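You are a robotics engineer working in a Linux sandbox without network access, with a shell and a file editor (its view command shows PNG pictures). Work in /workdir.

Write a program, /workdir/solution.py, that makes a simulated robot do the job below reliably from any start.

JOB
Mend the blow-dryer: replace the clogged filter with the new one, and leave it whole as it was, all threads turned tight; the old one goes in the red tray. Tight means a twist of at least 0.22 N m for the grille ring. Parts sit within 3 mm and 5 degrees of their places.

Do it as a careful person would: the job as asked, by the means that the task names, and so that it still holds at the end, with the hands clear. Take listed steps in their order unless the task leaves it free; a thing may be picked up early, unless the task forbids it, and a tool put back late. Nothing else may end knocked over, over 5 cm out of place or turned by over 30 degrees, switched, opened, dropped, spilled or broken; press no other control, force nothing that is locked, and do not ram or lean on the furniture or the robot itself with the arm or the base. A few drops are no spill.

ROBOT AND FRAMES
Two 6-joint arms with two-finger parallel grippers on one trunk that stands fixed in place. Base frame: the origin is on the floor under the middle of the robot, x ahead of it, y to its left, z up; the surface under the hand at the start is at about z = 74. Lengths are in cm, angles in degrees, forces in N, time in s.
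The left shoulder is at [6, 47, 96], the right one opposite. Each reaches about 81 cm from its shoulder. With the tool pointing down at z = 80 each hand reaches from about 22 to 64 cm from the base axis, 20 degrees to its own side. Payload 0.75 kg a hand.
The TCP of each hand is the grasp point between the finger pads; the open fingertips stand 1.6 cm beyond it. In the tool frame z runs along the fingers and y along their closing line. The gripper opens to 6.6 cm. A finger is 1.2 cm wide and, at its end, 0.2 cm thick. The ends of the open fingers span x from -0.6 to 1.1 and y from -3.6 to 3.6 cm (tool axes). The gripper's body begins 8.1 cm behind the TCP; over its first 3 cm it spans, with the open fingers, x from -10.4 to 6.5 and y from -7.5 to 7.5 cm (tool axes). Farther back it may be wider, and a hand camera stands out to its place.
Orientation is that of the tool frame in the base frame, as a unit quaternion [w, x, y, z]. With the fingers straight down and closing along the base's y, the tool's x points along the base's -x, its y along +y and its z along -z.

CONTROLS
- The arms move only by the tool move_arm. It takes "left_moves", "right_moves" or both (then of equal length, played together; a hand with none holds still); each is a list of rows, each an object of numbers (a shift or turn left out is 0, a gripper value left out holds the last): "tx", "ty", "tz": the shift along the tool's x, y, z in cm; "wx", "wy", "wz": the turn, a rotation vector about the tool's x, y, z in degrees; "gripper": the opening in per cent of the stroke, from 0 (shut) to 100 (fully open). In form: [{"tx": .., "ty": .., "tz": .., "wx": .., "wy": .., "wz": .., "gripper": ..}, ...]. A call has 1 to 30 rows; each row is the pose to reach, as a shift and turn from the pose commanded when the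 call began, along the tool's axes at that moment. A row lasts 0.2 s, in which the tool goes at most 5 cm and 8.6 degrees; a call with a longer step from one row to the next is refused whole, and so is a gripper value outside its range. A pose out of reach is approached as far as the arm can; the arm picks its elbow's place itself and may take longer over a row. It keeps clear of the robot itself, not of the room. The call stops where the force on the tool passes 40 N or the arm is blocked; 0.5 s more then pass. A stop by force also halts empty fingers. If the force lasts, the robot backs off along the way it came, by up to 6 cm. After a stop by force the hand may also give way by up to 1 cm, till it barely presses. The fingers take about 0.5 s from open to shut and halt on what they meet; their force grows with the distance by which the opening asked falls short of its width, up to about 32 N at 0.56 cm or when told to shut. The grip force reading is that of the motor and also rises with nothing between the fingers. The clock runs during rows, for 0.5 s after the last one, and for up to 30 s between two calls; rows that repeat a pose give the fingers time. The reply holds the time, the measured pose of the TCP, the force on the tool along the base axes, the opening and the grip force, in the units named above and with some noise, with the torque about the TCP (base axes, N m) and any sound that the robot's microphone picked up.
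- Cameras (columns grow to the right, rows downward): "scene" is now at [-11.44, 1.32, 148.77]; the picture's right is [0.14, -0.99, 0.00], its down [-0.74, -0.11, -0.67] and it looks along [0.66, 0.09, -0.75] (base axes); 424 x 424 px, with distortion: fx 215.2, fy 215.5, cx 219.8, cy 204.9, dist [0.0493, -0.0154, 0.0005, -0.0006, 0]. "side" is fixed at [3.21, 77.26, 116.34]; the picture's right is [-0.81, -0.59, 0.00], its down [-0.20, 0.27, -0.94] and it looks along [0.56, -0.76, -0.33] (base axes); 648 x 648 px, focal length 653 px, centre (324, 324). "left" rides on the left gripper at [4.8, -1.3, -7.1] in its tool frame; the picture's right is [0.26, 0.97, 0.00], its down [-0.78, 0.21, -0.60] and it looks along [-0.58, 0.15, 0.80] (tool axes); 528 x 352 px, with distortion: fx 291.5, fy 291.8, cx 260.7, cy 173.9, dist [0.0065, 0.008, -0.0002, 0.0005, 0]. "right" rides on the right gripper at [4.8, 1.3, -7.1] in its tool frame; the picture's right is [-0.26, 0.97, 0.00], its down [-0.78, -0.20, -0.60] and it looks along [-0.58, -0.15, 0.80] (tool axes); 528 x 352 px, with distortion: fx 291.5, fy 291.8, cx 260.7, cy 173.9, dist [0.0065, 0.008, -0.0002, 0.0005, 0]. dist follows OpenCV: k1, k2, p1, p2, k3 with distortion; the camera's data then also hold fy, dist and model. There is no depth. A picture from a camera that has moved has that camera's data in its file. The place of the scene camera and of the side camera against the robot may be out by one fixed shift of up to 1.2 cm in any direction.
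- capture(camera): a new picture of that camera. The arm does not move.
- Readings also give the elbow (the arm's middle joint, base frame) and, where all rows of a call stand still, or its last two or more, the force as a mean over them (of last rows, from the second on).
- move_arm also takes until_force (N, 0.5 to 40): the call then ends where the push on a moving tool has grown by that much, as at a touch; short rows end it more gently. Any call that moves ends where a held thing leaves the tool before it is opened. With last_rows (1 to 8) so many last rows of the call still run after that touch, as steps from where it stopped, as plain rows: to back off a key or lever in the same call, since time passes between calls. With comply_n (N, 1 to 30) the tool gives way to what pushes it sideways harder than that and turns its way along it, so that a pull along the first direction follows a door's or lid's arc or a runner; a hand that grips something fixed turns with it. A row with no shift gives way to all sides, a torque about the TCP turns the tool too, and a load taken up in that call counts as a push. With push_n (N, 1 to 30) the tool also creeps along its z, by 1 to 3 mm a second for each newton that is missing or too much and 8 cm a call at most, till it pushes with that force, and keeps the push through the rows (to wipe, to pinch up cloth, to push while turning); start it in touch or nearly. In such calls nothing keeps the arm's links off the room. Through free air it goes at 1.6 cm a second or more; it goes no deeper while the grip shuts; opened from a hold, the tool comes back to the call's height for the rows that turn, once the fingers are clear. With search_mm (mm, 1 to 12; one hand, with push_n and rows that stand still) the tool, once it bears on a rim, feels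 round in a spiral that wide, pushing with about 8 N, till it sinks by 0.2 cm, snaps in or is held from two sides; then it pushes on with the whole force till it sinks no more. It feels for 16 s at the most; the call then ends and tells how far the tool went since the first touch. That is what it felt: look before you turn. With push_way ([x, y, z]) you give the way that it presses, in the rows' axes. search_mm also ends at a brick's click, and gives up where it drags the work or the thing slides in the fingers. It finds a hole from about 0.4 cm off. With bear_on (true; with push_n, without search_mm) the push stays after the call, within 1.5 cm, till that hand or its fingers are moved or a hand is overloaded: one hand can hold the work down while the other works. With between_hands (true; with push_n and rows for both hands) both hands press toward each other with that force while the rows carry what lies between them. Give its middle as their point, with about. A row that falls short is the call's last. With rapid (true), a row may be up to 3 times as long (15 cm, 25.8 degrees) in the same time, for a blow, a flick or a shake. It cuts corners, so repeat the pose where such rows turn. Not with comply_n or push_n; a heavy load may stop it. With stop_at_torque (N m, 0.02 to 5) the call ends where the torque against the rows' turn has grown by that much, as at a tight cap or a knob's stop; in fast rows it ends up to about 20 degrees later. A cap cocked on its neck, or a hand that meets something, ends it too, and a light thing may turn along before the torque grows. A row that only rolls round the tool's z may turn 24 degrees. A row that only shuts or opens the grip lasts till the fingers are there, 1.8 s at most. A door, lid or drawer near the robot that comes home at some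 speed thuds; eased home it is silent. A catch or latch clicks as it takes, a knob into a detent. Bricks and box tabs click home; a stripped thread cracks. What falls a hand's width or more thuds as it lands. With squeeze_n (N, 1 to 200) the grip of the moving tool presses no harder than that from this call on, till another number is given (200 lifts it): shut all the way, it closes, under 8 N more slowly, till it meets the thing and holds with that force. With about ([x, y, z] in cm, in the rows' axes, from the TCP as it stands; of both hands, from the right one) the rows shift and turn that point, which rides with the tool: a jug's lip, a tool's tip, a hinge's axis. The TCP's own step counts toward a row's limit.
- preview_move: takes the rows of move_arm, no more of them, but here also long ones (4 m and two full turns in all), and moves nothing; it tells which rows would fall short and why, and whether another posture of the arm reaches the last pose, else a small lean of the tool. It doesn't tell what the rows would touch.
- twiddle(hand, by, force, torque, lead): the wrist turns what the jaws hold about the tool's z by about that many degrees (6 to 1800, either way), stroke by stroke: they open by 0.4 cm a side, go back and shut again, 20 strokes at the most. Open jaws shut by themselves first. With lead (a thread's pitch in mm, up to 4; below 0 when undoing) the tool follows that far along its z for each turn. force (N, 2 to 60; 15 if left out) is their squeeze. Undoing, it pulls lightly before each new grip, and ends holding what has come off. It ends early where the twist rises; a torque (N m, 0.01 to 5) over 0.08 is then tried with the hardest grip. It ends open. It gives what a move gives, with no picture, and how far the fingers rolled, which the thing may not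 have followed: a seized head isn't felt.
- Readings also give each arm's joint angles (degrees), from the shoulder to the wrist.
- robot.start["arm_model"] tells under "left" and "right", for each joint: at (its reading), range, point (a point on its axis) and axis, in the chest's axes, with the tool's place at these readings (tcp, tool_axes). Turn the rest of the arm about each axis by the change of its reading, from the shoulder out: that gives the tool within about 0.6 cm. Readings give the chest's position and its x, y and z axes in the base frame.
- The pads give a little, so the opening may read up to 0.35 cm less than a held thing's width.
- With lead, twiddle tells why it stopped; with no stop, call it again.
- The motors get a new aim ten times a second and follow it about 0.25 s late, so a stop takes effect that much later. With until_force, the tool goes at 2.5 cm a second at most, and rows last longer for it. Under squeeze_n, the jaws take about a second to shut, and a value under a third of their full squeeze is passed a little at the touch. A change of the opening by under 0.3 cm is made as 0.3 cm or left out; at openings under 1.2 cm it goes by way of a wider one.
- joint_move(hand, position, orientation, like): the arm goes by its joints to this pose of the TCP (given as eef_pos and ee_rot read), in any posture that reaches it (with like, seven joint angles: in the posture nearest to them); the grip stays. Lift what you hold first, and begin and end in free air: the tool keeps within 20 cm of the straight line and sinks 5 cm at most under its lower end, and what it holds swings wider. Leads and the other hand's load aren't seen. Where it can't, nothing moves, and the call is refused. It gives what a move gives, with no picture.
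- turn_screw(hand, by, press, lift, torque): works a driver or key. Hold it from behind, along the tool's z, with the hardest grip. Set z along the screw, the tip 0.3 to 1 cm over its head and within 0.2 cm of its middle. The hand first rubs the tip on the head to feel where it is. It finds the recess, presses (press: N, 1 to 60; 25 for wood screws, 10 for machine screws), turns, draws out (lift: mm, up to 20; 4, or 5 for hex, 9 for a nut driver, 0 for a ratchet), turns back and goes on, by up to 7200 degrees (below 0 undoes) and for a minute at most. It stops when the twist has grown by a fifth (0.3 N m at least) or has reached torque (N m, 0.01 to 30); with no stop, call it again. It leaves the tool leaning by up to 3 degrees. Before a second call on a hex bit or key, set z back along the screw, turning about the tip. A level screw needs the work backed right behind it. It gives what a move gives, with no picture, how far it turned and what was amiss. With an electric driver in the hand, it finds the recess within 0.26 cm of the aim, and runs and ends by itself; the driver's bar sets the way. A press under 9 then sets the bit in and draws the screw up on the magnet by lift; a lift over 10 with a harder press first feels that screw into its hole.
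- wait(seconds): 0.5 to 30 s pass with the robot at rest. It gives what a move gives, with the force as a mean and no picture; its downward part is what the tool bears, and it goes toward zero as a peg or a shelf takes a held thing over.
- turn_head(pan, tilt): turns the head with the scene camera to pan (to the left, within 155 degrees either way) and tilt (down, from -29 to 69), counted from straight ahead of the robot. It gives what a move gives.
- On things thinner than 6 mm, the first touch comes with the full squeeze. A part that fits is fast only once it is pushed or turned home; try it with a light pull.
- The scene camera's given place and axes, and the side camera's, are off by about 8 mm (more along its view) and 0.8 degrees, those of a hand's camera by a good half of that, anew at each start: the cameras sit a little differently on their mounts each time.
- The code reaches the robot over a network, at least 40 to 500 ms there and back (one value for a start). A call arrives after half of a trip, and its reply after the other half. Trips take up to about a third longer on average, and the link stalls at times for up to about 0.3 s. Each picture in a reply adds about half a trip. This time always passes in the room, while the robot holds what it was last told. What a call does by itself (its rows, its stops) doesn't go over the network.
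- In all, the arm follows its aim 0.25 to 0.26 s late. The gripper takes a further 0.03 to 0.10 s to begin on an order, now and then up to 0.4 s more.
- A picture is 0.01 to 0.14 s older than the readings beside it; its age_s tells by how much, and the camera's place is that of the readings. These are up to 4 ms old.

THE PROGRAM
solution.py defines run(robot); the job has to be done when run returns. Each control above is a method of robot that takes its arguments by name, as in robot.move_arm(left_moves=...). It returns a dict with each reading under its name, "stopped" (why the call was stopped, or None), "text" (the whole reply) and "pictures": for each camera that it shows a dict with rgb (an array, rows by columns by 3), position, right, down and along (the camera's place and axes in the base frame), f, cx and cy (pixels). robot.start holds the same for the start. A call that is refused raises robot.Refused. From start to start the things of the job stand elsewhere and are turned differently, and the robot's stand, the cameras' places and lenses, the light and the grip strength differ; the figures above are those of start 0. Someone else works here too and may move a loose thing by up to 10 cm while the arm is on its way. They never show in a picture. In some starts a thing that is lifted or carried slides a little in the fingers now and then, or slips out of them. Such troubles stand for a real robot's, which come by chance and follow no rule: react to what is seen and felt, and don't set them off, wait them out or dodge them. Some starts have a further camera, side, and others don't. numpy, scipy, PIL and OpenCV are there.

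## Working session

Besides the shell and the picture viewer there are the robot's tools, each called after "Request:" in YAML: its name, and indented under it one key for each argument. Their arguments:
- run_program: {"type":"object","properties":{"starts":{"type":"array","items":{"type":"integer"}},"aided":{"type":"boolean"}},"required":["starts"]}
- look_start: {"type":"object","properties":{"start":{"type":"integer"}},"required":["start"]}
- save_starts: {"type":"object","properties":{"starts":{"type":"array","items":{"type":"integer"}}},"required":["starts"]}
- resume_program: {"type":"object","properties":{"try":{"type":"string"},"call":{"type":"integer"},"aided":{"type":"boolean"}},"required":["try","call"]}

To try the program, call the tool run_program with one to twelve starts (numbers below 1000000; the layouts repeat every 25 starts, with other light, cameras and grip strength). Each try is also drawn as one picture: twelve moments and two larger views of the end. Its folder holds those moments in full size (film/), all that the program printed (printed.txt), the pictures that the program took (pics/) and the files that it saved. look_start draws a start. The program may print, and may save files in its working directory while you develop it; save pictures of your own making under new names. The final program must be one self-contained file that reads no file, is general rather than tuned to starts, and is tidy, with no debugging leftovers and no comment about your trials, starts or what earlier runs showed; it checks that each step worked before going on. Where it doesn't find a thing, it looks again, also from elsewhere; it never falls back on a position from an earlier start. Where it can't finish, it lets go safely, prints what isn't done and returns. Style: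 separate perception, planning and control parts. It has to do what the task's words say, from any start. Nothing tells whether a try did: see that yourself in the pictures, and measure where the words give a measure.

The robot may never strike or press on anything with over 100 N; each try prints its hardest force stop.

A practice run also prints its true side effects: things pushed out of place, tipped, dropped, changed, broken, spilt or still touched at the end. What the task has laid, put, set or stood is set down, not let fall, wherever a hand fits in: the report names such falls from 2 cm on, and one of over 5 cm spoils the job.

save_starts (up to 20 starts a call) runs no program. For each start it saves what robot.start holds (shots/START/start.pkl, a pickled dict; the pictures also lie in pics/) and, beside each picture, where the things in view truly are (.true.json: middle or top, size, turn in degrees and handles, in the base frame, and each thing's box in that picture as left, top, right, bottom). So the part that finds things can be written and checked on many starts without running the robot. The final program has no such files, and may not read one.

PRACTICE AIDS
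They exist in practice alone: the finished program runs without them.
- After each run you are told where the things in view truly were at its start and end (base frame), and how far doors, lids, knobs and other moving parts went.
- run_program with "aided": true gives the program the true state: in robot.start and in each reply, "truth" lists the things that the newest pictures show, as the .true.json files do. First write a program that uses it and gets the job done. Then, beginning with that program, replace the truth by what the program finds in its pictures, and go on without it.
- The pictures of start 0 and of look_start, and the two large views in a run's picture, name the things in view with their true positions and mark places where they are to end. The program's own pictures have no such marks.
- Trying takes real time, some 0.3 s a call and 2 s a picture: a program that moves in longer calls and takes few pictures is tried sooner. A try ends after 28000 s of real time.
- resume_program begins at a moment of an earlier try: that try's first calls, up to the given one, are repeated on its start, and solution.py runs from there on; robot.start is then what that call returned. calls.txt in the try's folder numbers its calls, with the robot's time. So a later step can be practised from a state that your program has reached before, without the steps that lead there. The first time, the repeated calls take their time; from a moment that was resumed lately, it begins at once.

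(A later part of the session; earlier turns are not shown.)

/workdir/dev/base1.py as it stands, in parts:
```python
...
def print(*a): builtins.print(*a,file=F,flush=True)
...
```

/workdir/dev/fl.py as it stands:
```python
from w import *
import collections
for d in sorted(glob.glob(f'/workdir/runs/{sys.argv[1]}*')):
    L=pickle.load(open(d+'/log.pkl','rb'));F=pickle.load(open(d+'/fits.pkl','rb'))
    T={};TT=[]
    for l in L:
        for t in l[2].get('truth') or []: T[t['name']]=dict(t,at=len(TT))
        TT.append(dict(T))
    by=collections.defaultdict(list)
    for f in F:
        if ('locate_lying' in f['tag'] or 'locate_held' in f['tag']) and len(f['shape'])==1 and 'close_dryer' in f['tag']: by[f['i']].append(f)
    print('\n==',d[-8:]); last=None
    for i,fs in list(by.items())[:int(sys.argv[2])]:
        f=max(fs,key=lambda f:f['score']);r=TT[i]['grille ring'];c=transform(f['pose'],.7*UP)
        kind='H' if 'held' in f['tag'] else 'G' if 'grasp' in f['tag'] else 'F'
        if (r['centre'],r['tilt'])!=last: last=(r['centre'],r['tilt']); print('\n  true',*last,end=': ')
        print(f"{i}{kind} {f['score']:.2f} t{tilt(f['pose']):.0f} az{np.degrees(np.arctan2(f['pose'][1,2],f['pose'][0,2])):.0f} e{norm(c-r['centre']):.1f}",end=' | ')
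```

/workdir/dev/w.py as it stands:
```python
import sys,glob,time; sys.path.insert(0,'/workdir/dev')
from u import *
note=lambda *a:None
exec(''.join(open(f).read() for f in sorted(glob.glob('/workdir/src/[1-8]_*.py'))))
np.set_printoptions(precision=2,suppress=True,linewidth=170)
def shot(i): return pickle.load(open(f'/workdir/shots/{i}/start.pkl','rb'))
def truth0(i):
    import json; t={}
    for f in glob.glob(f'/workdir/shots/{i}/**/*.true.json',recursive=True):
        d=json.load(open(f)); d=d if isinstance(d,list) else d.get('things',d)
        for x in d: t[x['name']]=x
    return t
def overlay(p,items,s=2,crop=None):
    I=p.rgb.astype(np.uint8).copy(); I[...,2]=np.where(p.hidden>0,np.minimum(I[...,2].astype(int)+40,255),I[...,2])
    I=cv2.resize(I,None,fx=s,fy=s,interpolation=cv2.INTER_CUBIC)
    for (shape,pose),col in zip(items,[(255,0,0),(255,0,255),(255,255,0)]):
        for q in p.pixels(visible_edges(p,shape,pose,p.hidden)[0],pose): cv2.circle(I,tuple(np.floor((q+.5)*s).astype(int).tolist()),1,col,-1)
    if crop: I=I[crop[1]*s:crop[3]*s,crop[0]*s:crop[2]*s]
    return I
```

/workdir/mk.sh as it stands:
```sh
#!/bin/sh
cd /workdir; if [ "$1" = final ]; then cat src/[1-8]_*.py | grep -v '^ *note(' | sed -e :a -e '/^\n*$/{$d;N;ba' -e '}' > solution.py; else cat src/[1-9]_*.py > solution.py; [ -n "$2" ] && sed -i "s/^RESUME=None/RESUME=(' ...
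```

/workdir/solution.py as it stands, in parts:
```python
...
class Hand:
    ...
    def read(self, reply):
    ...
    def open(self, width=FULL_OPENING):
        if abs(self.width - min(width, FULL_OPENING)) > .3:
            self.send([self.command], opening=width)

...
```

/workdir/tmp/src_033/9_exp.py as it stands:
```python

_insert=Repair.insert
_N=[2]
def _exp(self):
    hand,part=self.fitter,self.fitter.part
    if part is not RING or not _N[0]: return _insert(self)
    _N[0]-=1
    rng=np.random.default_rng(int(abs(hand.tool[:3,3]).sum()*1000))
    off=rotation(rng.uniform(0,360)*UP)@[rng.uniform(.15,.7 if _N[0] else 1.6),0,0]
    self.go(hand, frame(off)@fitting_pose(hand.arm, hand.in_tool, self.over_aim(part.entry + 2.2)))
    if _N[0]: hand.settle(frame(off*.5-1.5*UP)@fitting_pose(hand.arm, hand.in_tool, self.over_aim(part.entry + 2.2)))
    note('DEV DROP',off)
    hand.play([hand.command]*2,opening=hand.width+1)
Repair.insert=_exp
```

Request:
run_program:
  starts: [309,406,436,466]
  aided: true

```text
start 309: the program ran to its end; ended at 515 s after 280 calls; force stops 0; side effects: none; picture: runs/036_start309/film.png
truly, at the start (base frame, cm): new filter middle [58.7, 27.0, 75.2], turned -107.0 degrees; black grille middle [53.1, 15.0, 89.1], turned -90.0 degrees; grille ring middle [53.1, 15.0, 88.4], turned -90.0 degrees; scrap top [55.1, -13.0, 74.4], turned -90.0 degrees; wood-handled spoon middle [40.1, 11.0, 74.4], turned -82.0 degrees; cream dryer housing middle [53.1, 9.4, 81.7], turned -90.0 degrees; red tray middle [55.1, -13.0, 75.3], turned -90.0 degrees
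truly, at the end (base frame, cm): new filter middle [58.7, 27.0, 75.2], turned -107.0 degrees; black grille middle [52.9, 15.0, 89.4], turned -90.0 degrees; grille ring middle [53.0, 15.0, 88.7], turned -107.0 degrees; clogged filter middle [53.0, 15.0, 88.7], turned -90.0 degrees; scrap top [55.1, -13.0, 74.4], turned -90.0 degrees; cream dryer housing middle [53.1, 9.5, 82.0], turned -90.0 degrees; wood-handled spoon middle [40.1, 11.0, 74.4], turned -82.0 degrees; red tray middle [55.1, -13.0, 75.3], turned -90.0 degrees
Setback: the ring slipped out of the fingers.
Setback: the ring slipped out of the fingers.
Setback: the ring was not where it had been seen.
Setback: something lies where the part was to go.
Setback: something lies where the part was to go.
OK

start 406: the program ran to its end; ended at 391 s after 224 calls; force stops 0; side effects: none; picture: runs/036_start406/film.png
truly, at the start (base frame, cm): new filter middle [54.9, 31.7, 75.2], turned 99.0 degrees; black grille middle [53.1, 15.0, 89.1], turned -90.0 degrees; grille ring middle [53.1, 15.0, 88.4], turned -90.0 degrees; scrap top [55.1, -13.0, 74.4], turned -90.0 degrees; cream dryer housing middle [53.1, 9.4, 81.7], turned -90.0 degrees; wood-handled spoon middle [40.1, 11.0, 74.4], turned -82.0 degrees; red tray middle [55.1, -13.0, 75.3], turned -90.0 degrees
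truly, at the end (base frame, cm): new filter middle [54.9, 31.7, 75.2], turned 99.0 degrees; black grille middle [53.1, 15.0, 89.4], turned -91.0 degrees; grille ring middle [53.1, 14.9, 88.7], turned 77.0 degrees; clogged filter middle [53.2, 14.9, 88.7], turned -90.0 degrees; scrap top [55.1, -13.0, 74.4], turned -90.0 degrees; cream dryer housing middle [53.1, 9.4, 81.9], turned -90.0 degrees; wood-handled spoon middle [40.1, 11.0, 74.4], turned -82.0 degrees; red tray middle [55.1, -13.0, 75.3], turned -90.0 degrees
Setback: the ring slipped out of the fingers.
Setback: the ring slipped out of the fingers.
Setback: something lies where the part was to go.
OK

start 436: the program ran to its end; ended at 388 s after 208 calls; force stops 0; side effects: none; picture: runs/036_start436/film.png
truly, at the start (base frame, cm): new filter middle [52.7, 35.5, 75.2], turned -11.0 degrees; black grille middle [53.1, 15.0, 89.1], turned -90.0 degrees; grille ring middle [53.1, 15.0, 88.4], turned -90.0 degrees; scrap top [55.1, -13.0, 74.4], turned -90.0 degrees; wood-handled spoon middle [40.1, 11.0, 74.4], turned -82.0 degrees; cream dryer housing middle [53.1, 9.4, 81.7], turned -90.0 degrees; red tray middle [55.1, -13.0, 75.3], turned -90.0 degrees
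truly, at the end (base frame, cm): new filter middle [52.7, 35.5, 75.2], turned -11.0 degrees; black grille middle [53.0, 14.6, 89.4], turned -87.0 degrees; grille ring middle [53.1, 14.7, 88.7], turned 88.0 degrees; clogged filter middle [53.1, 14.7, 88.7], turned -90.0 degrees; scrap top [55.1, -13.0, 74.4], turned -90.0 degrees; cream dryer housing middle [53.1, 9.3, 81.8], turned -90.0 degrees; wood-handled spoon middle [40.1, 11.0, 74.4], turned -82.0 degrees; red tray middle [55.1, -13.0, 75.3], turned -90.0 degrees
Setback: the ring slipped out of the fingers.
OK

start 466: the program ran to its end; ended at 413 s after 219 calls; force stops 0; side effects: none; picture: runs/036_start466/film.png
truly, at the start (base frame, cm): new filter middle [48.0, 21.6, 75.2], turned 98.0 degrees; black grille middle [48.1, 10.0, 89.1], turned -90.0 degrees; grille ring middle [48.1, 10.0, 88.4], turned -90.0 degrees; scrap top [50.1, -18.0, 74.4], turned -90.0 degrees; cream dryer housing middle [48.1, 4.4, 81.7], turned -90.0 degrees; wood-handled spoon middle [35.1, 6.0, 74.4], turned -82.0 degrees; red tray middle [50.1, -18.0, 75.3], turned -90.0 degrees; leaflet middle [68.8, 12.7, 87.3], turned -86.0 degrees
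truly, at the end (base frame, cm): new filter middle [48.0, 21.6, 75.2], turned 98.0 degrees; black grille middle [48.4, 10.0, 89.4], turned -91.0 degrees; grille ring middle [48.4, 10.0, 88.7], turned 6.0 degrees; clogged filter middle [48.4, 10.0, 88.7], turned -91.0 degrees; scrap top [50.1, -18.0, 74.4], turned -90.0 degrees; red tray middle [50.1, -18.0, 75.3], turned -90.0 degrees; cream dryer housing middle [48.1, 4.4, 81.9], turned -91.0 degrees; wood-handled spoon middle [35.1, 6.0, 74.4], turned -82.0 degrees
Setback: the ring slipped out of the fingers.
OK
```

```bash
cd /workdir/dev && python fl.py 036 30 | grep -o "== .*\|true [^:]*" | tr '\n' ' ' | sed 's/true//g; s/==/\n/g'
```

```text
 start309  [40.7, 25.5, 77.3] 178  [34.2, 26.6, 82.0] 88  [42.1, 32.0, 74.7] 180  [41.5, 32.0, 77.5] 180  [34.2, 25.8, 82.3] 88  [33.9, 45.7, 82.0] 84  [34.9, 27.3, 82.2] 88  [35.5, 27.5, 78.5] 91  [32.5, 48.9, 79.3] 7  [34.2, 48.8, 74.7] 0  [34.4, 49.1, 78.1] 0  [53.2, 15.0, 91.3] 3  [53.3, 14.9, 90.7] 2  [53.4, 14.8, 89.9] 11  [53.5, 14.8, 90.7] 3  [53.3, 14.8, 90.2] 3  [53.3, 14.7, 90.5] 2  [53.3, 14.7, 89.1] 2 
 start406  [36.2, 32.6, 77.3] 179  [38.7, 21.2, 81.4] 93  [31.4, 53.8, 80.7] 90  [31.3, 53.6, 80.0] 90  [32.7, 29.5, 78.3] 2  [32.7, 29.4, 74.7] 0  [32.6, 29.5, 77.7] 0  [52.9, 15.0, 91.8] 1  [53.2, 15.4, 90.5] 1  [53.3, 15.3, 90.2] 1  [53.2, 15.3, 90.7] 3  [53.2, 15.3, 89.5] 1  [53.3, 15.2, 89.1] 1 
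 start436  [39.2, 28.4, 77.8] 179  [32.8, 29.8, 81.3] 90  [33.1, 29.4, 80.0] 90  [38.5, 19.7, 79.7] 14  [38.7, 19.7, 74.7] 0  [38.5, 19.8, 77.5] 1  [53.4, 14.3, 92.0] 0  [53.4, 14.9, 90.7] 2  [53.5, 14.9, 89.5] 2  [53.5, 14.8, 89.4] 3 
 start466  [36.6, 25.4, 77.4] 179  [32.1, 16.0, 80.9] 90  [31.9, 16.1, 80.1] 90  [33.1, 38.8, 78.6] 0  [32.9, 38.9, 74.7] 0  [33.1, 38.7, 77.9] 1  [47.7, 10.0, 91.3] 2  [48.3, 10.0, 90.7] 1  [48.4, 10.1, 89.5] 1  [48.4, 9.8, 89.1] 2 
```

```bash
cd /workdir && mv src/9_exp.py tmp/exp_flip.py && cp -r src tmp/src_037 && ./mk.sh && awk 'length>100' src/[1-8]_*.py | grep -v note
```

```text
1728 solution.py
```

Request:
run_program:
  starts: [500,501,503,506,509,511,512,514,517,519,522,524]
  aided: true

```text
start 500: the program ran to its end; ended at 501 s after 268 calls; force stops 0; side effects: none; picture: runs/037_start500/film.png
truly, at the start (base frame, cm): new filter middle [48.6, 36.4, 75.2], turned -75.0 degrees; black grille middle [48.1, 20.0, 89.1], turned -90.0 degrees; grille ring middle [48.1, 20.0, 88.4], turned -90.0 degrees; scrap top [50.1, -8.0, 74.4], turned -90.0 degrees; red tray middle [50.1, -8.0, 75.3], turned -90.0 degrees; cream dryer housing middle [48.1, 14.4, 81.7], turned -90.0 degrees; wood-handled spoon middle [35.1, 16.0, 74.4], turned -82.0 degrees
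truly, at the end (base frame, cm): new filter middle [48.4, 19.7, 88.7], turned -78.0 degrees; black grille middle [48.4, 19.7, 89.4], turned -84.0 degrees; grille ring middle [48.4, 19.7, 88.7], turned 32.0 degrees; clogged filter middle [50.0, -8.0, 75.6], turned -79.0 degrees; scrap top [50.1, -8.0, 74.4], turned -90.0 degrees; cream dryer housing middle [48.1, 14.3, 81.8], turned -91.0 degrees; wood-handled spoon middle [35.1, 16.0, 74.4], turned -82.0 degrees; red tray middle [50.1, -8.0, 75.3], turned -90.0 degrees
Setback: the grille was not where it had been seen.
The dryer is mended, and the clogged filter lies in the tray.

start 501: the program ran to its end; ended at 467 s after 282 calls; force stops 0; side effects: none; picture: runs/037_start501/film.png
truly, at the start (base frame, cm): new filter middle [44.2, 22.4, 75.2], turned 22.0 degrees; black grille middle [48.1, 10.0, 89.1], turned -90.0 degrees; grille ring middle [48.1, 10.0, 88.4], turned -90.0 degrees; scrap top [50.1, -18.0, 74.4], turned -90.0 degrees; cream dryer housing middle [48.1, 4.4, 81.7], turned -90.0 degrees; wood-handled spoon middle [35.1, 6.0, 74.4], turned -82.0 degrees; red tray middle [50.1, -18.0, 75.3], turned -90.0 degrees
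truly, at the end (base frame, cm): new filter middle [48.3, 9.8, 88.7], turned 44.0 degrees; black grille middle [48.4, 9.7, 89.4], turned -88.0 degrees; grille ring middle [48.3, 9.7, 88.7], turned 45.0 degrees; clogged filter middle [49.5, -18.3, 75.6], turned -85.0 degrees; scrap top [50.3, -17.9, 74.4], turned -90.0 degrees; red tray middle [50.3, -17.9, 75.3], turned -90.0 degrees; cream dryer housing middle [48.1, 4.3, 81.8], turned -91.0 degrees; wood-handled spoon middle [35.1, 6.0, 74.4], turned -82.0 degrees
Setback: the clogged filter slipped out of the fingers.
The dryer is mended, and the clogged filter lies in the tray.

start 503: the program ran to its end; ended at 406 s after 285 calls; force stops 0; side effects: none; picture: runs/037_start503/film.png
truly, at the start (base frame, cm): new filter middle [40.8, 23.0, 75.2], turned 0.0 degrees; black grille middle [48.1, 10.0, 89.1], turned -90.0 degrees; grille ring middle [48.1, 10.0, 88.4], turned -90.0 degrees; scrap top [50.1, -18.0, 74.4], turned -90.0 degrees; cream dryer housing middle [48.1, 4.4, 81.7], turned -90.0 degrees; wood-handled spoon middle [35.1, 6.0, 74.4], turned -82.0 degrees; red tray middle [50.1, -18.0, 75.3], turned -90.0 degrees
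truly, at the end (base frame, cm): new filter middle [48.3, 9.7, 88.7], turned 2.0 degrees; black grille middle [48.4, 9.7, 89.4], turned -91.0 degrees; grille ring middle [48.3, 9.7, 88.7], turned 48.0 degrees; clogged filter middle [50.2, -18.3, 75.6], turned -91.0 degrees; scrap top [50.1, -18.0, 74.4], turned -90.0 degrees; red tray middle [50.1, -18.0, 75.3], turned -90.0 degrees; cream dryer housing middle [48.1, 4.3, 81.8], turned -91.0 degrees; wood-handled spoon middle [35.1, 6.0, 74.4], turned -82.0 degrees
The dryer is mended, and the clogged filter lies in the tray.

start 506: the program ran to its end; ended at 451 s after 272 calls; force stops 0; side effects: none; picture: runs/037_start506/film.png
truly, at the start (base frame, cm): new filter middle [54.9, 31.7, 75.2], turned 99.0 degrees; black grille middle [53.1, 15.0, 89.1], turned -90.0 degrees; grille ring middle [53.1, 15.0, 88.4], turned -90.0 degrees; scrap top [55.1, -13.0, 74.4], turned -90.0 degrees; cream dryer housing middle [53.1, 9.4, 81.7], turned -90.0 degrees; wood-handled spoon middle [40.1, 11.0, 74.4], turned -82.0 degrees; red tray middle [55.1, -13.0, 75.3], turned -90.0 degrees
truly, at the end (base frame, cm): new filter middle [53.1, 14.8, 88.7], turned 101.0 degrees; black grille middle [53.1, 14.8, 89.4], turned -91.0 degrees; grille ring middle [53.1, 14.8, 88.7], turned 40.0 degrees; clogged filter middle [56.0, -13.1, 75.6], turned -172.0 degrees; scrap top [55.1, -13.0, 74.4], turned -90.0 degrees; cream dryer housing middle [53.1, 9.4, 81.9], turned -90.0 degrees; wood-handled spoon middle [40.1, 11.0, 74.4], turned -82.0 degrees; red tray middle [55.1, -13.0, 75.3], turned -90.0 degrees
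The dryer is mended, and the clogged filter lies in the tray.

start 509: the program ran to its end; ended at 389 s after 283 calls; force stops 0; side effects: none; picture: runs/037_start509/film.png
truly, at the start (base frame, cm): new filter middle [58.7, 27.0, 75.2], turned -107.0 degrees; black grille middle [53.1, 15.0, 89.1], turned -90.0 degrees; grille ring middle [53.1, 15.0, 88.4], turned -90.0 degrees; scrap top [55.1, -13.0, 74.4], turned -90.0 degrees; cream dryer housing middle [53.1, 9.4, 81.7], turned -90.0 degrees; wood-handled spoon middle [40.1, 11.0, 74.4], turned -82.0 degrees; red tray middle [55.1, -13.0, 75.3], turned -90.0 degrees
truly, at the end (base frame, cm): new filter middle [53.2, 14.8, 88.7], turned -115.0 degrees; black grille middle [53.2, 14.7, 89.4], turned -86.0 degrees; grille ring middle [53.2, 14.7, 88.7], turned 88.0 degrees; clogged filter middle [55.8, -13.0, 75.6], turned -93.0 degrees; scrap top [55.2, -12.9, 74.4], turned -90.0 degrees; cream dryer housing middle [53.1, 9.3, 81.8], turned -90.0 degrees; wood-handled spoon middle [40.1, 11.0, 74.4], turned -82.0 degrees; red tray middle [55.2, -12.9, 75.3], turned -90.0 degrees
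The dryer is mended, and the clogged filter lies in the tray.

start 511: the program ran to its end; ended at 432 s after 287 calls; force stops 0; side effects: none; picture: runs/037_start511/film.png
truly, at the start (base frame, cm): new filter middle [52.7, 35.5, 75.2], turned -11.0 degrees; black grille middle [53.1, 15.0, 89.1], turned -90.0 degrees; grille ring middle [53.1, 15.0, 88.4], turned -90.0 degrees; scrap top [55.1, -13.0, 74.4], turned -90.0 degrees; wood-handled spoon middle [40.1, 11.0, 74.4], turned -82.0 degrees; cream dryer housing middle [53.1, 9.4, 81.7], turned -90.0 degrees; red tray middle [55.1, -13.0, 75.3], turned -90.0 degrees
truly, at the end (base frame, cm): new filter middle [53.5, 14.7, 88.7], turned -12.0 degrees; black grille middle [53.5, 14.6, 89.4], turned -113.0 degrees; grille ring middle [53.5, 14.7, 88.7], turned 49.0 degrees; clogged filter middle [54.7, -13.4, 75.6], turned -91.0 degrees; scrap top [55.1, -13.0, 74.4], turned -90.0 degrees; cream dryer housing middle [53.1, 9.3, 81.8], turned -91.0 degrees; wood-handled spoon middle [40.1, 11.0, 74.4], turned -82.0 degrees; red tray middle [55.1, -13.0, 75.3], turned -90.0 degrees
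Setback: the clogged filter was not where it had been seen.
The dryer is mended, and the clogged filter lies in the tray.

start 512: the program ran to its end; ended at 462 s after 278 calls; force stops 0; side effects: none; picture: runs/037_start512/film.png
truly, at the start (base frame, cm): new filter middle [48.9, 21.7, 75.2], turned 10.0 degrees; black grille middle [48.1, 10.0, 89.1], turned -90.0 degrees; grille ring middle [48.1, 10.0, 88.4], turned -90.0 degrees; scrap top [50.1, -18.0, 74.4], turned -90.0 degrees; cream dryer housing middle [48.1, 4.4, 81.7], turned -90.0 degrees; wood-handled spoon middle [35.1, 6.0, 74.4], turned -82.0 degrees; red tray middle [50.1, -18.0, 75.3], turned -90.0 degrees
truly, at the end (base frame, cm): new filter middle [48.2, 9.8, 88.7], turned -30.0 degrees; black grille middle [48.1, 9.8, 89.4], turned -90.0 degrees; grille ring middle [48.1, 9.8, 88.7], turned 49.0 degrees; clogged filter middle [50.0, -18.0, 75.6], turned -97.0 degrees; scrap top [50.1, -18.0, 74.4], turned -90.0 degrees; red tray middle [50.1, -18.0, 75.3], turned -90.0 degrees; cream dryer housing middle [48.1, 4.4, 81.8], turned -90.0 degrees; wood-handled spoon middle [35.1, 6.0, 74.4], turned -82.0 degrees
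The dryer is mended, and the clogged filter lies in the tray.

start 514: the program ran to its end; ended at 435 s after 303 calls; force stops 0; side effects: none; picture: runs/037_start514/film.png
truly, at the start (base frame, cm): new filter middle [48.3, 29.3, 75.2], turned 92.0 degrees; black grille middle [48.1, 10.0, 89.1], turned -90.0 degrees; grille ring middle [48.1, 10.0, 88.4], turned -90.0 degrees; scrap top [50.1, -18.0, 74.4], turned -90.0 degrees; cream dryer housing middle [48.1, 4.4, 81.7], turned -90.0 degrees; wood-handled spoon middle [35.1, 6.0, 74.4], turned -82.0 degrees; red tray middle [50.1, -18.0, 75.3], turned -90.0 degrees
truly, at the end (base frame, cm): new filter middle [48.2, 9.8, 88.7], turned 94.0 degrees; black grille middle [48.1, 9.7, 89.4], turned -135.0 degrees; grille ring middle [48.1, 9.8, 88.7], turned 53.0 degrees; clogged filter middle [50.3, -18.0, 75.6], turned -93.0 degrees; scrap top [50.1, -18.0, 74.4], turned -90.0 degrees; red tray middle [50.1, -18.0, 75.3], turned -90.0 degrees; cream dryer housing middle [48.1, 4.4, 81.8], turned -90.0 degrees; wood-handled spoon middle [35.1, 6.0, 74.4], turned -82.0 degrees
The dryer is mended, and the clogged filter lies in the tray.

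start 517: the program ran to its end; ended at 441 s after 264 calls; force stops 0; side effects: none; picture: runs/037_start517/film.png
truly, at the start (base frame, cm): new filter middle [34.6, 26.8, 75.2], turned -104.0 degrees; black grille middle [48.1, 15.0, 89.1], turned -90.0 degrees; grille ring middle [48.1, 15.0, 88.4], turned -90.0 degrees; scrap top [50.1, -13.0, 74.4], turned -90.0 degrees; cream dryer housing middle [48.1, 9.4, 81.7], turned -90.0 degrees; wood-handled spoon middle [35.1, 11.0, 74.4], turned -82.0 degrees; red tray middle [50.1, -13.0, 75.3], turned -90.0 degrees
truly, at the end (base frame, cm): new filter middle [48.5, 14.7, 88.7], turned -103.0 degrees; black grille middle [48.5, 14.7, 89.4], turned -90.0 degrees; grille ring middle [48.4, 14.7, 88.7], turned 44.0 degrees; clogged filter middle [49.6, -13.0, 75.6], turned -92.0 degrees; scrap top [50.1, -13.0, 74.4], turned -90.0 degrees; cream dryer housing middle [48.1, 9.3, 81.8], turned -91.0 degrees; wood-handled spoon middle [35.1, 11.0, 74.4], turned -82.0 degrees; leaflet middle [66.1, 26.4, 87.3], turned -82.0 degrees; red tray middle [50.1, -13.0, 75.3], turned -90.0 degrees
The dryer is mended, and the clogged filter lies in the tray.

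start 519: the program ran to its end; ended at 383 s after 274 calls; force stops 0; side effects: none; picture: runs/037_start519/film.png
truly, at the start (base frame, cm): new filter middle [41.1, 20.1, 75.2], turned 22.0 degrees; black grille middle [53.1, 15.0, 89.1], turned -90.0 degrees; grille ring middle [53.1, 15.0, 88.4], turned -90.0 degrees; scrap top [55.1, -13.0, 74.4], turned -90.0 degrees; cream dryer housing middle [53.1, 9.4, 81.7], turned -90.0 degrees; wood-handled spoon middle [40.1, 11.0, 74.4], turned -82.0 degrees; red tray middle [55.1, -13.0, 75.3], turned -90.0 degrees
truly, at the end (base frame, cm): new filter middle [53.3, 14.8, 88.7], turned -3.0 degrees; black grille middle [53.4, 14.7, 89.4], turned -121.0 degrees; grille ring middle [53.3, 14.7, 88.7], turned -3.0 degrees; clogged filter middle [55.5, -13.3, 75.6], turned -85.0 degrees; scrap top [55.2, -12.9, 74.4], turned -90.0 degrees; cream dryer housing middle [53.1, 9.3, 81.8], turned -91.0 degrees; wood-handled spoon middle [40.1, 11.0, 74.4], turned -82.0 degrees; red tray middle [55.2, -12.9, 75.3], turned -90.0 degrees
The dryer is mended, and the clogged filter lies in the tray.

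start 522: the program ran to its end; ended at 400 s after 276 calls; force stops 0; side effects: none; picture: runs/037_start522/film.png
truly, at the start (base frame, cm): new filter middle [43.6, 32.2, 75.2], turned 128.0 degrees; black grille middle [48.1, 15.0, 89.1], turned -90.0 degrees; grille ring middle [48.1, 15.0, 88.4], turned -90.0 degrees; scrap top [50.1, -13.0, 74.4], turned -90.0 degrees; cream dryer housing middle [48.1, 9.4, 81.7], turned -90.0 degrees; wood-handled spoon middle [35.1, 11.0, 74.4], turned -82.0 degrees; red tray middle [50.1, -13.0, 75.3], turned -90.0 degrees
truly, at the end (base frame, cm): new filter middle [48.8, 15.0, 88.7], turned 129.0 degrees; black grille middle [48.8, 15.0, 89.4], turned -102.0 degrees; grille ring middle [48.7, 15.0, 88.7], turned 39.0 degrees; clogged filter middle [50.6, -13.2, 75.6], turned -93.0 degrees; scrap top [50.1, -13.0, 74.4], turned -90.0 degrees; cream dryer housing middle [48.1, 9.4, 81.9], turned -92.0 degrees; wood-handled spoon middle [35.1, 11.0, 74.4], turned -82.0 degrees; red tray middle [50.1, -13.0, 75.3], turned -90.0 degrees
The dryer is mended, and the clogged filter lies in the tray.

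start 524: the program ran to its end; ended at 409 s after 286 calls; force stops 0; side effects: none; picture: runs/037_start524/film.png
truly, at the start (base frame, cm): new filter middle [36.1, 28.5, 75.2], turned 117.0 degrees; black grille middle [48.1, 15.0, 89.1], turned -90.0 degrees; grille ring middle [48.1, 15.0, 88.4], turned -90.0 degrees; scrap top [50.1, -13.0, 74.4], turned -90.0 degrees; cream dryer housing middle [48.1, 9.4, 81.7], turned -90.0 degrees; red tray middle [50.1, -13.0, 75.3], turned -90.0 degrees; wood-handled spoon middle [35.1, 11.0, 74.4], turned -82.0 degrees; leaflet middle [67.7, 26.9, 87.3], turned -78.0 degrees
truly, at the end (base frame, cm): new filter middle [48.2, 14.7, 88.7], turned 119.0 degrees; black grille middle [48.2, 14.8, 89.4], turned -91.0 degrees; grille ring middle [48.2, 14.7, 88.7], turned 42.0 degrees; clogged filter middle [50.3, -13.3, 75.6], turned -81.0 degrees; scrap top [50.1, -13.0, 74.4], turned -90.0 degrees; cream dryer housing middle [48.1, 9.3, 81.8], turned -91.0 degrees; wood-handled spoon middle [35.1, 11.0, 74.4], turned -82.0 degrees; red tray middle [50.1, -13.0, 75.3], turned -90.0 degrees; leaflet middle [67.7, 26.9, 87.3], turned -78.0 degrees
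The dryer is mended, and the clogged filter lies in the tray.
```

```bash
cd /workdir && for d in runs/037*; do echo -n "${d: -3}: "; grep "^turns" $d/out.txt | awk '{printf "(%.2f turns left, %.2f Nm) ",$2,$4}'; echo; done; ./mk.sh final; python -m pyflakes solution.py 2>&1 | head; grep -nE "note|truth|open\(['\"]|pickle|DEV|debug|TODO" solution.py; awk 'length>100' solution.py; python - <<'E'
import ast,re
s=open('/workdir/solution.py').read();t=ast.parse(s)
names=set()
for n in ast.walk(t):
    if isinstance(n,(ast.FunctionDef,ast.ClassDef)): names.add(n.name)
    if isinstance(n,ast.Name) and isinstance(n.ctx,ast.Store): names.add(n.id)
    if isinstance(n,ast.Attribute) and isinstance(n.ctx,ast.Store): names.add(n.attr)
    if isinstance(n,ast.alias): names.add(n.asname or n.name)
print('used once:',[n for n in names if len(re.findall(r'\b'+n+r'\b',s))<2])
E
```

```text
500: (1.12 turns left, 0.08 Nm) (0.25 turns left, 0.05 Nm) (-0.00 turns left, 0.57 Nm) 
501: (1.13 turns left, 0.08 Nm) (0.26 turns left, 0.08 Nm) (-0.04 turns left, 0.59 Nm) 
503: (1.13 turns left, 0.00 Nm) (0.26 turns left, 0.08 Nm) (-0.04 turns left, 0.52 Nm) 
506: (1.13 turns left, 0.04 Nm) (0.26 turns left, 0.05 Nm) (-0.03 turns left, 0.62 Nm) 
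509: (1.13 turns left, 0.06 Nm) (0.26 turns left, 0.04 Nm) (-0.07 turns left, 0.59 Nm) 
511: (1.13 turns left, 0.05 Nm) (0.25 turns left, 0.04 Nm) (-0.07 turns left, 0.56 Nm) 
512: (1.13 turns left, 0.05 Nm) (0.25 turns left, 0.06 Nm) (-0.05 turns left, 0.58 Nm) 
514: (1.13 turns left, 0.07 Nm) (0.26 turns left, 0.07 Nm) (-0.04 turns left, 0.52 Nm) 
517: (1.13 turns left, 0.10 Nm) (0.26 turns left, 0.05 Nm) (-0.02 turns left, 0.56 Nm) 
519: (1.12 turns left, 0.07 Nm) (0.25 turns left, 0.07 Nm) (-0.04 turns left, 0.53 Nm) 
522: (1.14 turns left, 0.06 Nm) (0.27 turns left, 0.04 Nm) (-0.00 turns left, 0.52 Nm) 
524: (1.12 turns left, 0.08 Nm) (0.25 turns left, 0.04 Nm) (-0.01 turns left, 0.58 Nm) 
1660 solution.py
python3.13: No module named pyflakes
used once: []
```

```bash
cd /workdir && md5sum solution.py && cp solution.py tmp/solution_038.py && sed -n '/^@dataclass(eq=False)/,/def sunk/p' solution.py | tail -20
```

```text
852e3d00213d36535578c9b93c34cbf2  solution.py


@dataclass(eq=False)
class Part:
    """A round part; its origin is the middle of its underside."""
    name: str
    shape: list
    face: tuple     # inner radius, outer radius and height of what shows from above
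    shade: tuple    # least and greatest brightness against the mat, as logarithms
    tint: tuple     # and redness
    sure_fit: float     # the score above which a fit of its shape is beyond doubt
    grip: Band      # where it is held for fitting
    girth: Band     # where it is held when it has tumbled over
    rests: tuple    # the tilts other than upright in which it can lean or lie
    seat: float     # its height over the neck's rim where it comes to rest
    entry: float = 0.   # and where its close fit begins
    mirrors: bool = False   # whether it may show the mat's green

    @property
    def sunk(self):
```

Request:
run_program:
  starts: [1002,1004,1005,1007,1008,1010,1013,1015,1016,1018,1020,1021]
  aided: false

```text
start 1002: the program ran to its end; ended at 520 s after 297 calls; force stops 0; side effects: none; picture: runs/038_start1002/film.png
truly, at the start (base frame, cm): new filter middle [31.8, 30.4, 75.2], turned 17.0 degrees; black grille middle [48.1, 10.0, 89.1], turned -90.0 degrees; grille ring middle [48.1, 10.0, 88.4], turned -90.0 degrees; scrap top [50.1, -18.0, 74.4], turned -90.0 degrees; cream dryer housing middle [48.1, 4.4, 81.7], turned -90.0 degrees; wood-handled spoon middle [35.1, 6.0, 74.4], turned -82.0 degrees; red tray middle [50.1, -18.0, 75.3], turned -90.0 degrees
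truly, at the end (base frame, cm): new filter middle [48.3, 9.8, 88.7], turned 25.0 degrees; black grille middle [48.3, 9.6, 89.4], turned -91.0 degrees; grille ring middle [48.4, 9.7, 88.7], turned 51.0 degrees; clogged filter middle [50.4, -18.4, 75.6], turned -86.0 degrees; scrap top [50.1, -18.0, 74.4], turned -90.0 degrees; red tray middle [50.1, -18.0, 75.3], turned -90.0 degrees; cream dryer housing middle [48.1, 4.3, 81.8], turned -91.0 degrees; wood-handled spoon middle [35.1, 6.0, 74.4], turned -82.0 degrees
The dryer is mended, and the clogged filter lies in the tray.

start 1004: the program ran to its end; ended at 511 s after 328 calls; force stops 0; side effects: none; picture: runs/038_start1004/film.png
truly, at the start (base frame, cm): new filter middle [43.3, 32.2, 75.2], turned 160.0 degrees; black grille middle [48.1, 15.0, 89.1], turned -90.0 degrees; grille ring middle [48.1, 15.0, 88.4], turned -90.0 degrees; scrap top [50.1, -13.0, 74.4], turned -90.0 degrees; cream dryer housing middle [48.1, 9.4, 81.7], turned -90.0 degrees; wood-handled spoon middle [35.1, 11.0, 74.4], turned -82.0 degrees; red tray middle [50.1, -13.0, 75.3], turned -90.0 degrees; leaflet middle [73.1, 6.7, 87.3], turned -97.0 degrees
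truly, at the end (base frame, cm): new filter middle [48.6, 14.7, 88.7], turned 158.0 degrees; black grille middle [48.7, 14.7, 89.4], turned -101.0 degrees; grille ring middle [48.6, 14.7, 88.7], turned 47.0 degrees; clogged filter middle [50.4, -13.9, 75.6], turned -92.0 degrees; scrap top [50.1, -13.0, 74.4], turned -90.0 degrees; cream dryer housing middle [48.1, 9.3, 81.8], turned -92.0 degrees; wood-handled spoon middle [35.1, 11.0, 74.4], turned -82.0 degrees; red tray middle [50.1, -13.0, 75.3], turned -90.0 degrees
Setback: the ring slipped out of the fingers.
The dryer is mended, and the clogged filter lies in the tray.

start 1005: the program ran to its end; ended at 473 s after 286 calls; force stops 0; side effects: none; picture: runs/038_start1005/film.png
truly, at the start (base frame, cm): new filter middle [42.8, 24.8, 75.2], turned -15.0 degrees; black grille middle [48.1, 10.0, 89.1], turned -90.0 degrees; grille ring middle [48.1, 10.0, 88.4], turned -90.0 degrees; scrap top [50.1, -18.0, 74.4], turned -90.0 degrees; cream dryer housing middle [48.1, 4.4, 81.7], turned -90.0 degrees; wood-handled spoon middle [35.1, 6.0, 74.4], turned -82.0 degrees; red tray middle [50.1, -18.0, 75.3], turned -90.0 degrees; leaflet middle [77.4, 20.9, 87.3], turned -75.0 degrees
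truly, at the end (base frame, cm): new filter middle [48.2, 9.9, 88.7], turned -15.0 degrees; black grille middle [48.3, 9.9, 89.4], turned -123.0 degrees; grille ring middle [48.2, 9.9, 88.7], turned 48.0 degrees; clogged filter middle [50.8, -17.9, 75.6], turned 84.0 degrees; scrap top [50.1, -18.0, 74.4], turned -90.0 degrees; red tray middle [50.1, -18.0, 75.3], turned -90.0 degrees; cream dryer housing middle [48.1, 4.4, 81.9], turned -91.0 degrees; wood-handled spoon middle [35.1, 6.0, 74.4], turned -82.0 degrees
The dryer is mended, and the clogged filter lies in the tray.

start 1007: the program ran to its end; ended at 562 s after 383 calls; force stops 0; side effects: none; picture: runs/038_start1007/film.png
truly, at the start (base frame, cm): new filter middle [50.1, 35.5, 75.2], turned -38.0 degrees; black grille middle [48.1, 15.0, 89.1], turned -90.0 degrees; grille ring middle [48.1, 15.0, 88.4], turned -90.0 degrees; scrap top [50.1, -13.0, 74.4], turned -90.0 degrees; cream dryer housing middle [48.1, 9.4, 81.7], turned -90.0 degrees; wood-handled spoon middle [35.1, 11.0, 74.4], turned -82.0 degrees; red tray middle [50.1, -13.0, 75.3], turned -90.0 degrees; leaflet middle [74.4, 20.4, 87.3], turned -77.0 degrees
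truly, at the end (base frame, cm): new filter middle [48.2, 14.7, 88.7], turned -36.0 degrees; black grille middle [48.1, 14.6, 89.4], turned -92.0 degrees; grille ring middle [48.2, 14.7, 88.7], turned 175.0 degrees; clogged filter middle [50.5, -13.5, 75.6], turned -88.0 degrees; scrap top [50.1, -13.0, 74.4], turned -90.0 degrees; cream dryer housing middle [48.1, 9.3, 81.8], turned -90.0 degrees; wood-handled spoon middle [35.1, 11.0, 74.4], turned -82.0 degrees; red tray middle [50.1, -13.0, 75.3], turned -90.0 degrees
Setback: the ring slipped out of the fingers.
Setback: something lies under the clogged filter.
Setback: something lies under the clogged filter.
Setback: something lies under the clogged filter.
Setback: something lies under the clogged filter.
Setback: something lies under the clogged filter.
Setback: something lies under the clogged filter.
Setback: something lies under the clogged filter.
Setback: something lies under the clogged filter.
Setback: the new filter was not where it had been seen.
The dryer is mended, and the clogged filter lies in the tray.

start 1008: the program ran to its end; ended at 511 s after 309 calls; force stops 0; side effects: none; picture: runs/038_start1008/film.png
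truly, at the start (base frame, cm): new filter middle [56.1, 31.1, 75.2], turned -41.0 degrees; black grille middle [48.1, 15.0, 89.1], turned -90.0 degrees; grille ring middle [48.1, 15.0, 88.4], turned -90.0 degrees; scrap top [50.1, -13.0, 74.4], turned -90.0 degrees; cream dryer housing middle [48.1, 9.4, 81.7], turned -90.0 degrees; wood-handled spoon middle [35.1, 11.0, 74.4], turned -82.0 degrees; red tray middle [50.1, -13.0, 75.3], turned -90.0 degrees
truly, at the end (base frame, cm): new filter middle [47.8, 14.7, 88.7], turned -42.0 degrees; black grille middle [47.9, 14.6, 89.4], turned -92.0 degrees; grille ring middle [47.9, 14.7, 88.7], turned -32.0 degrees; clogged filter middle [50.4, -12.3, 75.6], turned -99.0 degrees; scrap top [50.1, -13.0, 74.4], turned -90.0 degrees; cream dryer housing middle [48.0, 9.3, 81.8], turned -90.0 degrees; wood-handled spoon middle [35.1, 11.0, 74.4], turned -82.0 degrees; red tray middle [50.1, -13.0, 75.3], turned -90.0 degrees
Setback: the ring slipped out of the fingers.
Setback: the ring slipped out of the fingers.
Setback: the clogged filter was not where it had been seen.
The dryer is mended, and the clogged filter lies in the tray.

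start 1010: the program ran to its end; ended at 410 s after 276 calls; force stops 0; side effects: none; picture: runs/038_start1010/film.png
truly, at the start (base frame, cm): new filter middle [54.6, 19.1, 75.2], turned -52.0 degrees; black grille middle [48.1, 10.0, 89.1], turned -90.0 degrees; grille ring middle [48.1, 10.0, 88.4], turned -90.0 degrees; scrap top [50.1, -18.0, 74.4], turned -90.0 degrees; cream dryer housing middle [48.1, 4.4, 81.7], turned -90.0 degrees; wood-handled spoon middle [35.1, 6.0, 74.4], turned -82.0 degrees; red tray middle [50.1, -18.0, 75.3], turned -90.0 degrees
truly, at the end (base frame, cm): new filter middle [48.2, 9.7, 88.7], turned -32.0 degrees; black grille middle [48.3, 9.7, 89.4], turned -92.0 degrees; grille ring middle [48.3, 9.7, 88.7], turned 52.0 degrees; clogged filter middle [50.2, -18.2, 75.6], turned -91.0 degrees; scrap top [50.1, -18.0, 74.4], turned -90.0 degrees; red tray middle [50.1, -18.0, 75.3], turned -90.0 degrees; cream dryer housing middle [48.1, 4.3, 81.8], turned -90.0 degrees; wood-handled spoon middle [35.1, 6.0, 74.4], turned -82.0 degrees
The dryer is mended, and the clogged filter lies in the tray.

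start 1013: the program ran to its end; ended at 390 s after 275 calls; force stops 0; side effects: none; picture: runs/038_start1013/film.png
truly, at the start (base frame, cm): new filter middle [26.5, 28.1, 75.2], turned 38.0 degrees; black grille middle [48.1, 20.0, 89.1], turned -90.0 degrees; grille ring middle [48.1, 20.0, 88.4], turned -90.0 degrees; scrap top [50.1, -8.0, 74.4], turned -90.0 degrees; cream dryer housing middle [48.1, 14.4, 81.7], turned -90.0 degrees; red tray middle [50.1, -8.0, 75.3], turned -90.0 degrees; wood-handled spoon middle [35.1, 16.0, 74.4], turned -82.0 degrees; leaflet middle [68.5, 26.5, 87.3], turned -89.0 degrees
truly, at the end (base frame, cm): new filter middle [48.5, 19.7, 88.7], turned 32.0 degrees; black grille middle [48.5, 19.7, 89.4], turned -134.0 degrees; grille ring middle [48.5, 19.7, 88.7], turned 21.0 degrees; clogged filter middle [49.9, -8.2, 75.6], turned -159.0 degrees; scrap top [50.1, -8.0, 74.4], turned -90.0 degrees; cream dryer housing middle [48.1, 14.3, 81.8], turned -91.0 degrees; wood-handled spoon middle [35.1, 16.0, 74.4], turned -82.0 degrees; leaflet middle [68.5, 26.5, 87.3], turned -89.0 degrees; red tray middle [50.1, -8.0, 75.3], turned -90.0 degrees
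The dryer is mended, and the clogged filter lies in the tray.

start 1015: the program ran to its end; ended at 473 s after 264 calls; force stops 0; side effects: none; picture: runs/038_start1015/film.png
truly, at the start (base frame, cm): new filter middle [53.8, 25.7, 75.2], turned -82.0 degrees; black grille middle [48.1, 15.0, 89.1], turned -90.0 degrees; grille ring middle [48.1, 15.0, 88.4], turned -90.0 degrees; scrap top [50.1, -13.0, 74.4], turned -90.0 degrees; cream dryer housing middle [48.1, 9.4, 81.7], turned -90.0 degrees; red tray middle [50.1, -13.0, 75.3], turned -90.0 degrees; wood-handled spoon middle [35.1, 11.0, 74.4], turned -82.0 degrees
truly, at the end (base frame, cm): new filter middle [48.4, 14.8, 88.7], turned -104.0 degrees; black grille middle [48.3, 14.7, 89.4], turned -90.0 degrees; grille ring middle [48.3, 14.8, 88.7], turned 41.0 degrees; clogged filter middle [49.8, -13.2, 75.6], turned -91.0 degrees; scrap top [50.1, -13.0, 74.4], turned -90.0 degrees; cream dryer housing middle [48.1, 9.4, 81.8], turned -91.0 degrees; wood-handled spoon middle [35.1, 11.0, 74.4], turned -82.0 degrees; red tray middle [50.1, -13.0, 75.3], turned -90.0 degrees
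The dryer is mended, and the clogged filter lies in the tray.

start 1016: the program ran to its end; ended at 749 s after 511 calls; force stops 0; side effects: none; picture: runs/038_start1016/film.png
truly, at the start (base frame, cm): new filter middle [48.0, 21.6, 75.2], turned 98.0 degrees; black grille middle [48.1, 10.0, 89.1], turned -90.0 degrees; grille ring middle [48.1, 10.0, 88.4], turned -90.0 degrees; scrap top [50.1, -18.0, 74.4], turned -90.0 degrees; cream dryer housing middle [48.1, 4.4, 81.7], turned -90.0 degrees; wood-handled spoon middle [35.1, 6.0, 74.4], turned -82.0 degrees; leaflet middle [68.8, 12.7, 87.3], turned -86.0 degrees; red tray middle [50.1, -18.0, 75.3], turned -90.0 degrees
truly, at the end (base frame, cm): new filter middle [48.4, 9.7, 88.7], turned 46.0 degrees; black grille middle [48.5, 9.6, 89.4], turned 119.0 degrees; grille ring middle [48.4, 9.7, 88.7], turned -93.0 degrees; clogged filter middle [50.6, -18.1, 75.6], turned -90.0 degrees; scrap top [50.1, -18.0, 74.4], turned -90.0 degrees; red tray middle [50.1, -18.0, 75.3], turned -90.0 degrees; cream dryer housing middle [48.1, 4.3, 81.8], turned -91.0 degrees; wood-handled spoon middle [35.1, 6.0, 74.4], turned -82.0 degrees
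Setback: the grille was not where it had been seen.
Setback: the ring slipped out of the fingers.
Setback: the ring slipped out of the fingers.
The dryer is mended, and the clogged filter lies in the tray.

start 1018: the program ran to its end; ended at 509 s after 278 calls; force stops 0; side effects: none; picture: runs/038_start1018/film.png
truly, at the start (base frame, cm): new filter middle [37.7, 18.4, 75.2], turned -18.0 degrees; black grille middle [48.1, 10.0, 89.1], turned -90.0 degrees; grille ring middle [48.1, 10.0, 88.4], turned -90.0 degrees; scrap top [50.1, -18.0, 74.4], turned -90.0 degrees; cream dryer housing middle [48.1, 4.4, 81.7], turned -90.0 degrees; wood-handled spoon middle [35.1, 6.0, 74.4], turned -82.0 degrees; red tray middle [50.1, -18.0, 75.3], turned -90.0 degrees
truly, at the end (base frame, cm): new filter middle [48.2, 9.8, 88.7], turned -16.0 degrees; black grille middle [48.2, 9.7, 89.4], turned -90.0 degrees; grille ring middle [48.2, 9.7, 88.7], turned 14.0 degrees; clogged filter middle [50.1, -18.1, 75.6], turned -93.0 degrees; scrap top [50.1, -18.0, 74.4], turned -90.0 degrees; red tray middle [50.1, -18.0, 75.3], turned -90.0 degrees; cream dryer housing middle [48.1, 4.3, 81.8], turned -91.0 degrees; wood-handled spoon middle [35.1, 6.0, 74.4], turned -82.0 degrees
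The dryer is mended, and the clogged filter lies in the tray.

start 1020: the program ran to its end; ended at 399 s after 274 calls; force stops 0; side effects: none; picture: runs/038_start1020/film.png
truly, at the start (base frame, cm): new filter middle [34.7, 17.6, 75.2], turned -69.0 degrees; black grille middle [48.1, 15.0, 89.1], turned -90.0 degrees; grille ring middle [48.1, 15.0, 88.4], turned -90.0 degrees; scrap top [50.1, -13.0, 74.4], turned -90.0 degrees; cream dryer housing middle [48.1, 9.4, 81.7], turned -90.0 degrees; red tray middle [50.1, -13.0, 75.3], turned -90.0 degrees; wood-handled spoon middle [35.1, 11.0, 74.4], turned -82.0 degrees
truly, at the end (base frame, cm): new filter middle [48.0, 14.8, 88.7], turned -99.0 degrees; black grille middle [48.0, 14.8, 89.4], turned -92.0 degrees; grille ring middle [48.0, 14.8, 88.7], turned 27.0 degrees; clogged filter middle [50.1, -13.0, 75.6], turned -92.0 degrees; scrap top [50.1, -13.0, 74.4], turned -90.0 degrees; cream dryer housing middle [48.1, 9.4, 81.8], turned -90.0 degrees; wood-handled spoon middle [35.1, 11.0, 74.4], turned -82.0 degrees; red tray middle [50.1, -13.0, 75.3], turned -90.0 degrees
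The dryer is mended, and the clogged filter lies in the tray.

start 1021: the program ran to its end; ended at 483 s after 263 calls; force stops 0; side effects: none; picture: runs/038_start1021/film.png
truly, at the start (base frame, cm): new filter middle [43.6, 38.4, 75.2], turned -111.0 degrees; black grille middle [48.1, 20.0, 89.1], turned -90.0 degrees; grille ring middle [48.1, 20.0, 88.4], turned -90.0 degrees; scrap top [50.1, -8.0, 74.4], turned -90.0 degrees; cream dryer housing middle [48.1, 14.4, 81.7], turned -90.0 degrees; red tray middle [50.1, -8.0, 75.3], turned -90.0 degrees; wood-handled spoon middle [35.1, 16.0, 74.4], turned -82.0 degrees
truly, at the end (base frame, cm): new filter middle [48.3, 19.9, 88.7], turned -105.0 degrees; black grille middle [48.3, 19.8, 89.4], turned -105.0 degrees; grille ring middle [48.3, 19.9, 88.7], turned 26.0 degrees; clogged filter middle [50.3, -8.0, 75.6], turned -82.0 degrees; scrap top [50.2, -8.0, 74.4], turned -90.0 degrees; cream dryer housing middle [48.1, 14.4, 81.9], turned -91.0 degrees; wood-handled spoon middle [35.1, 16.0, 74.4], turned -82.0 degrees; red tray middle [50.2, -8.0, 75.3], turned -90.0 degrees
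The dryer is mended, and the clogged filter lies in the tray.
```

```bash
cd /workdir; ls runs/038_start1007 runs/038_start1007/film | tr '\n' ' '; ls runs/038_start1007/pics | grep png | tr '\n' ' ' | sed 's/.png//g'; echo; sed -n '1,3p' runs/038_start1007/calls.txt | cut -c1-260; grep -c "something lies under" runs/0[23]*/printed.txt | grep -v ":0"
```

```text
runs/038_start1007: calls.txt film film.png pics printed.txt solution.py  runs/038_start1007/film: 00_0s.png 01_28s.png 02_71s.png 03_109s.png 04_148s.png 05_196s.png 06_229s.png 07_285s.png 08_375s.png 09_445s.png 10_502s.png 11_562s.png 000_left 000_right 000_scene 000_side 006_scene 007_scene 009_left 012_left 014_left 017_left 036_left 051_left 062_left 065_scene 072_left 075_left 081_left 085_left 088_scene 090_left 101_left 103_left 106_left 114_left 119_left 120_scene 122_left 133_left 136_left 139_left 147_left 151_left 152_scene 154_left 156_left 160_scene 162_left 165_scene 167_left 170_scene 172_left 175_scene 177_left 180_scene 182_left 185_scene 187_left 190_scene 192_left 195_scene 197_left 199_left 207_left 209_left 212_left 215_left 218_scene 220_left 223_left 226_left 230_left 232_left 235_left 241_left 246_left 248_left 251_left 255_left 258_left 261_left 265_left 268_left 272_left 274_left 276_left 285_left 288_left 290_left 295_left 299_left 302_left 303_left 305_left 325_left 342_left 362_left 364_scene 366_left 369_left 374_left 377_left 378_scene 380_left 389_right 392_right 403_right 410_right 412_right 421_right 
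1 2.3 s move_arm
2 3.2 s joint_move
3 6.8 s move_arm
runs/038_start1007/printed.txt:8
```

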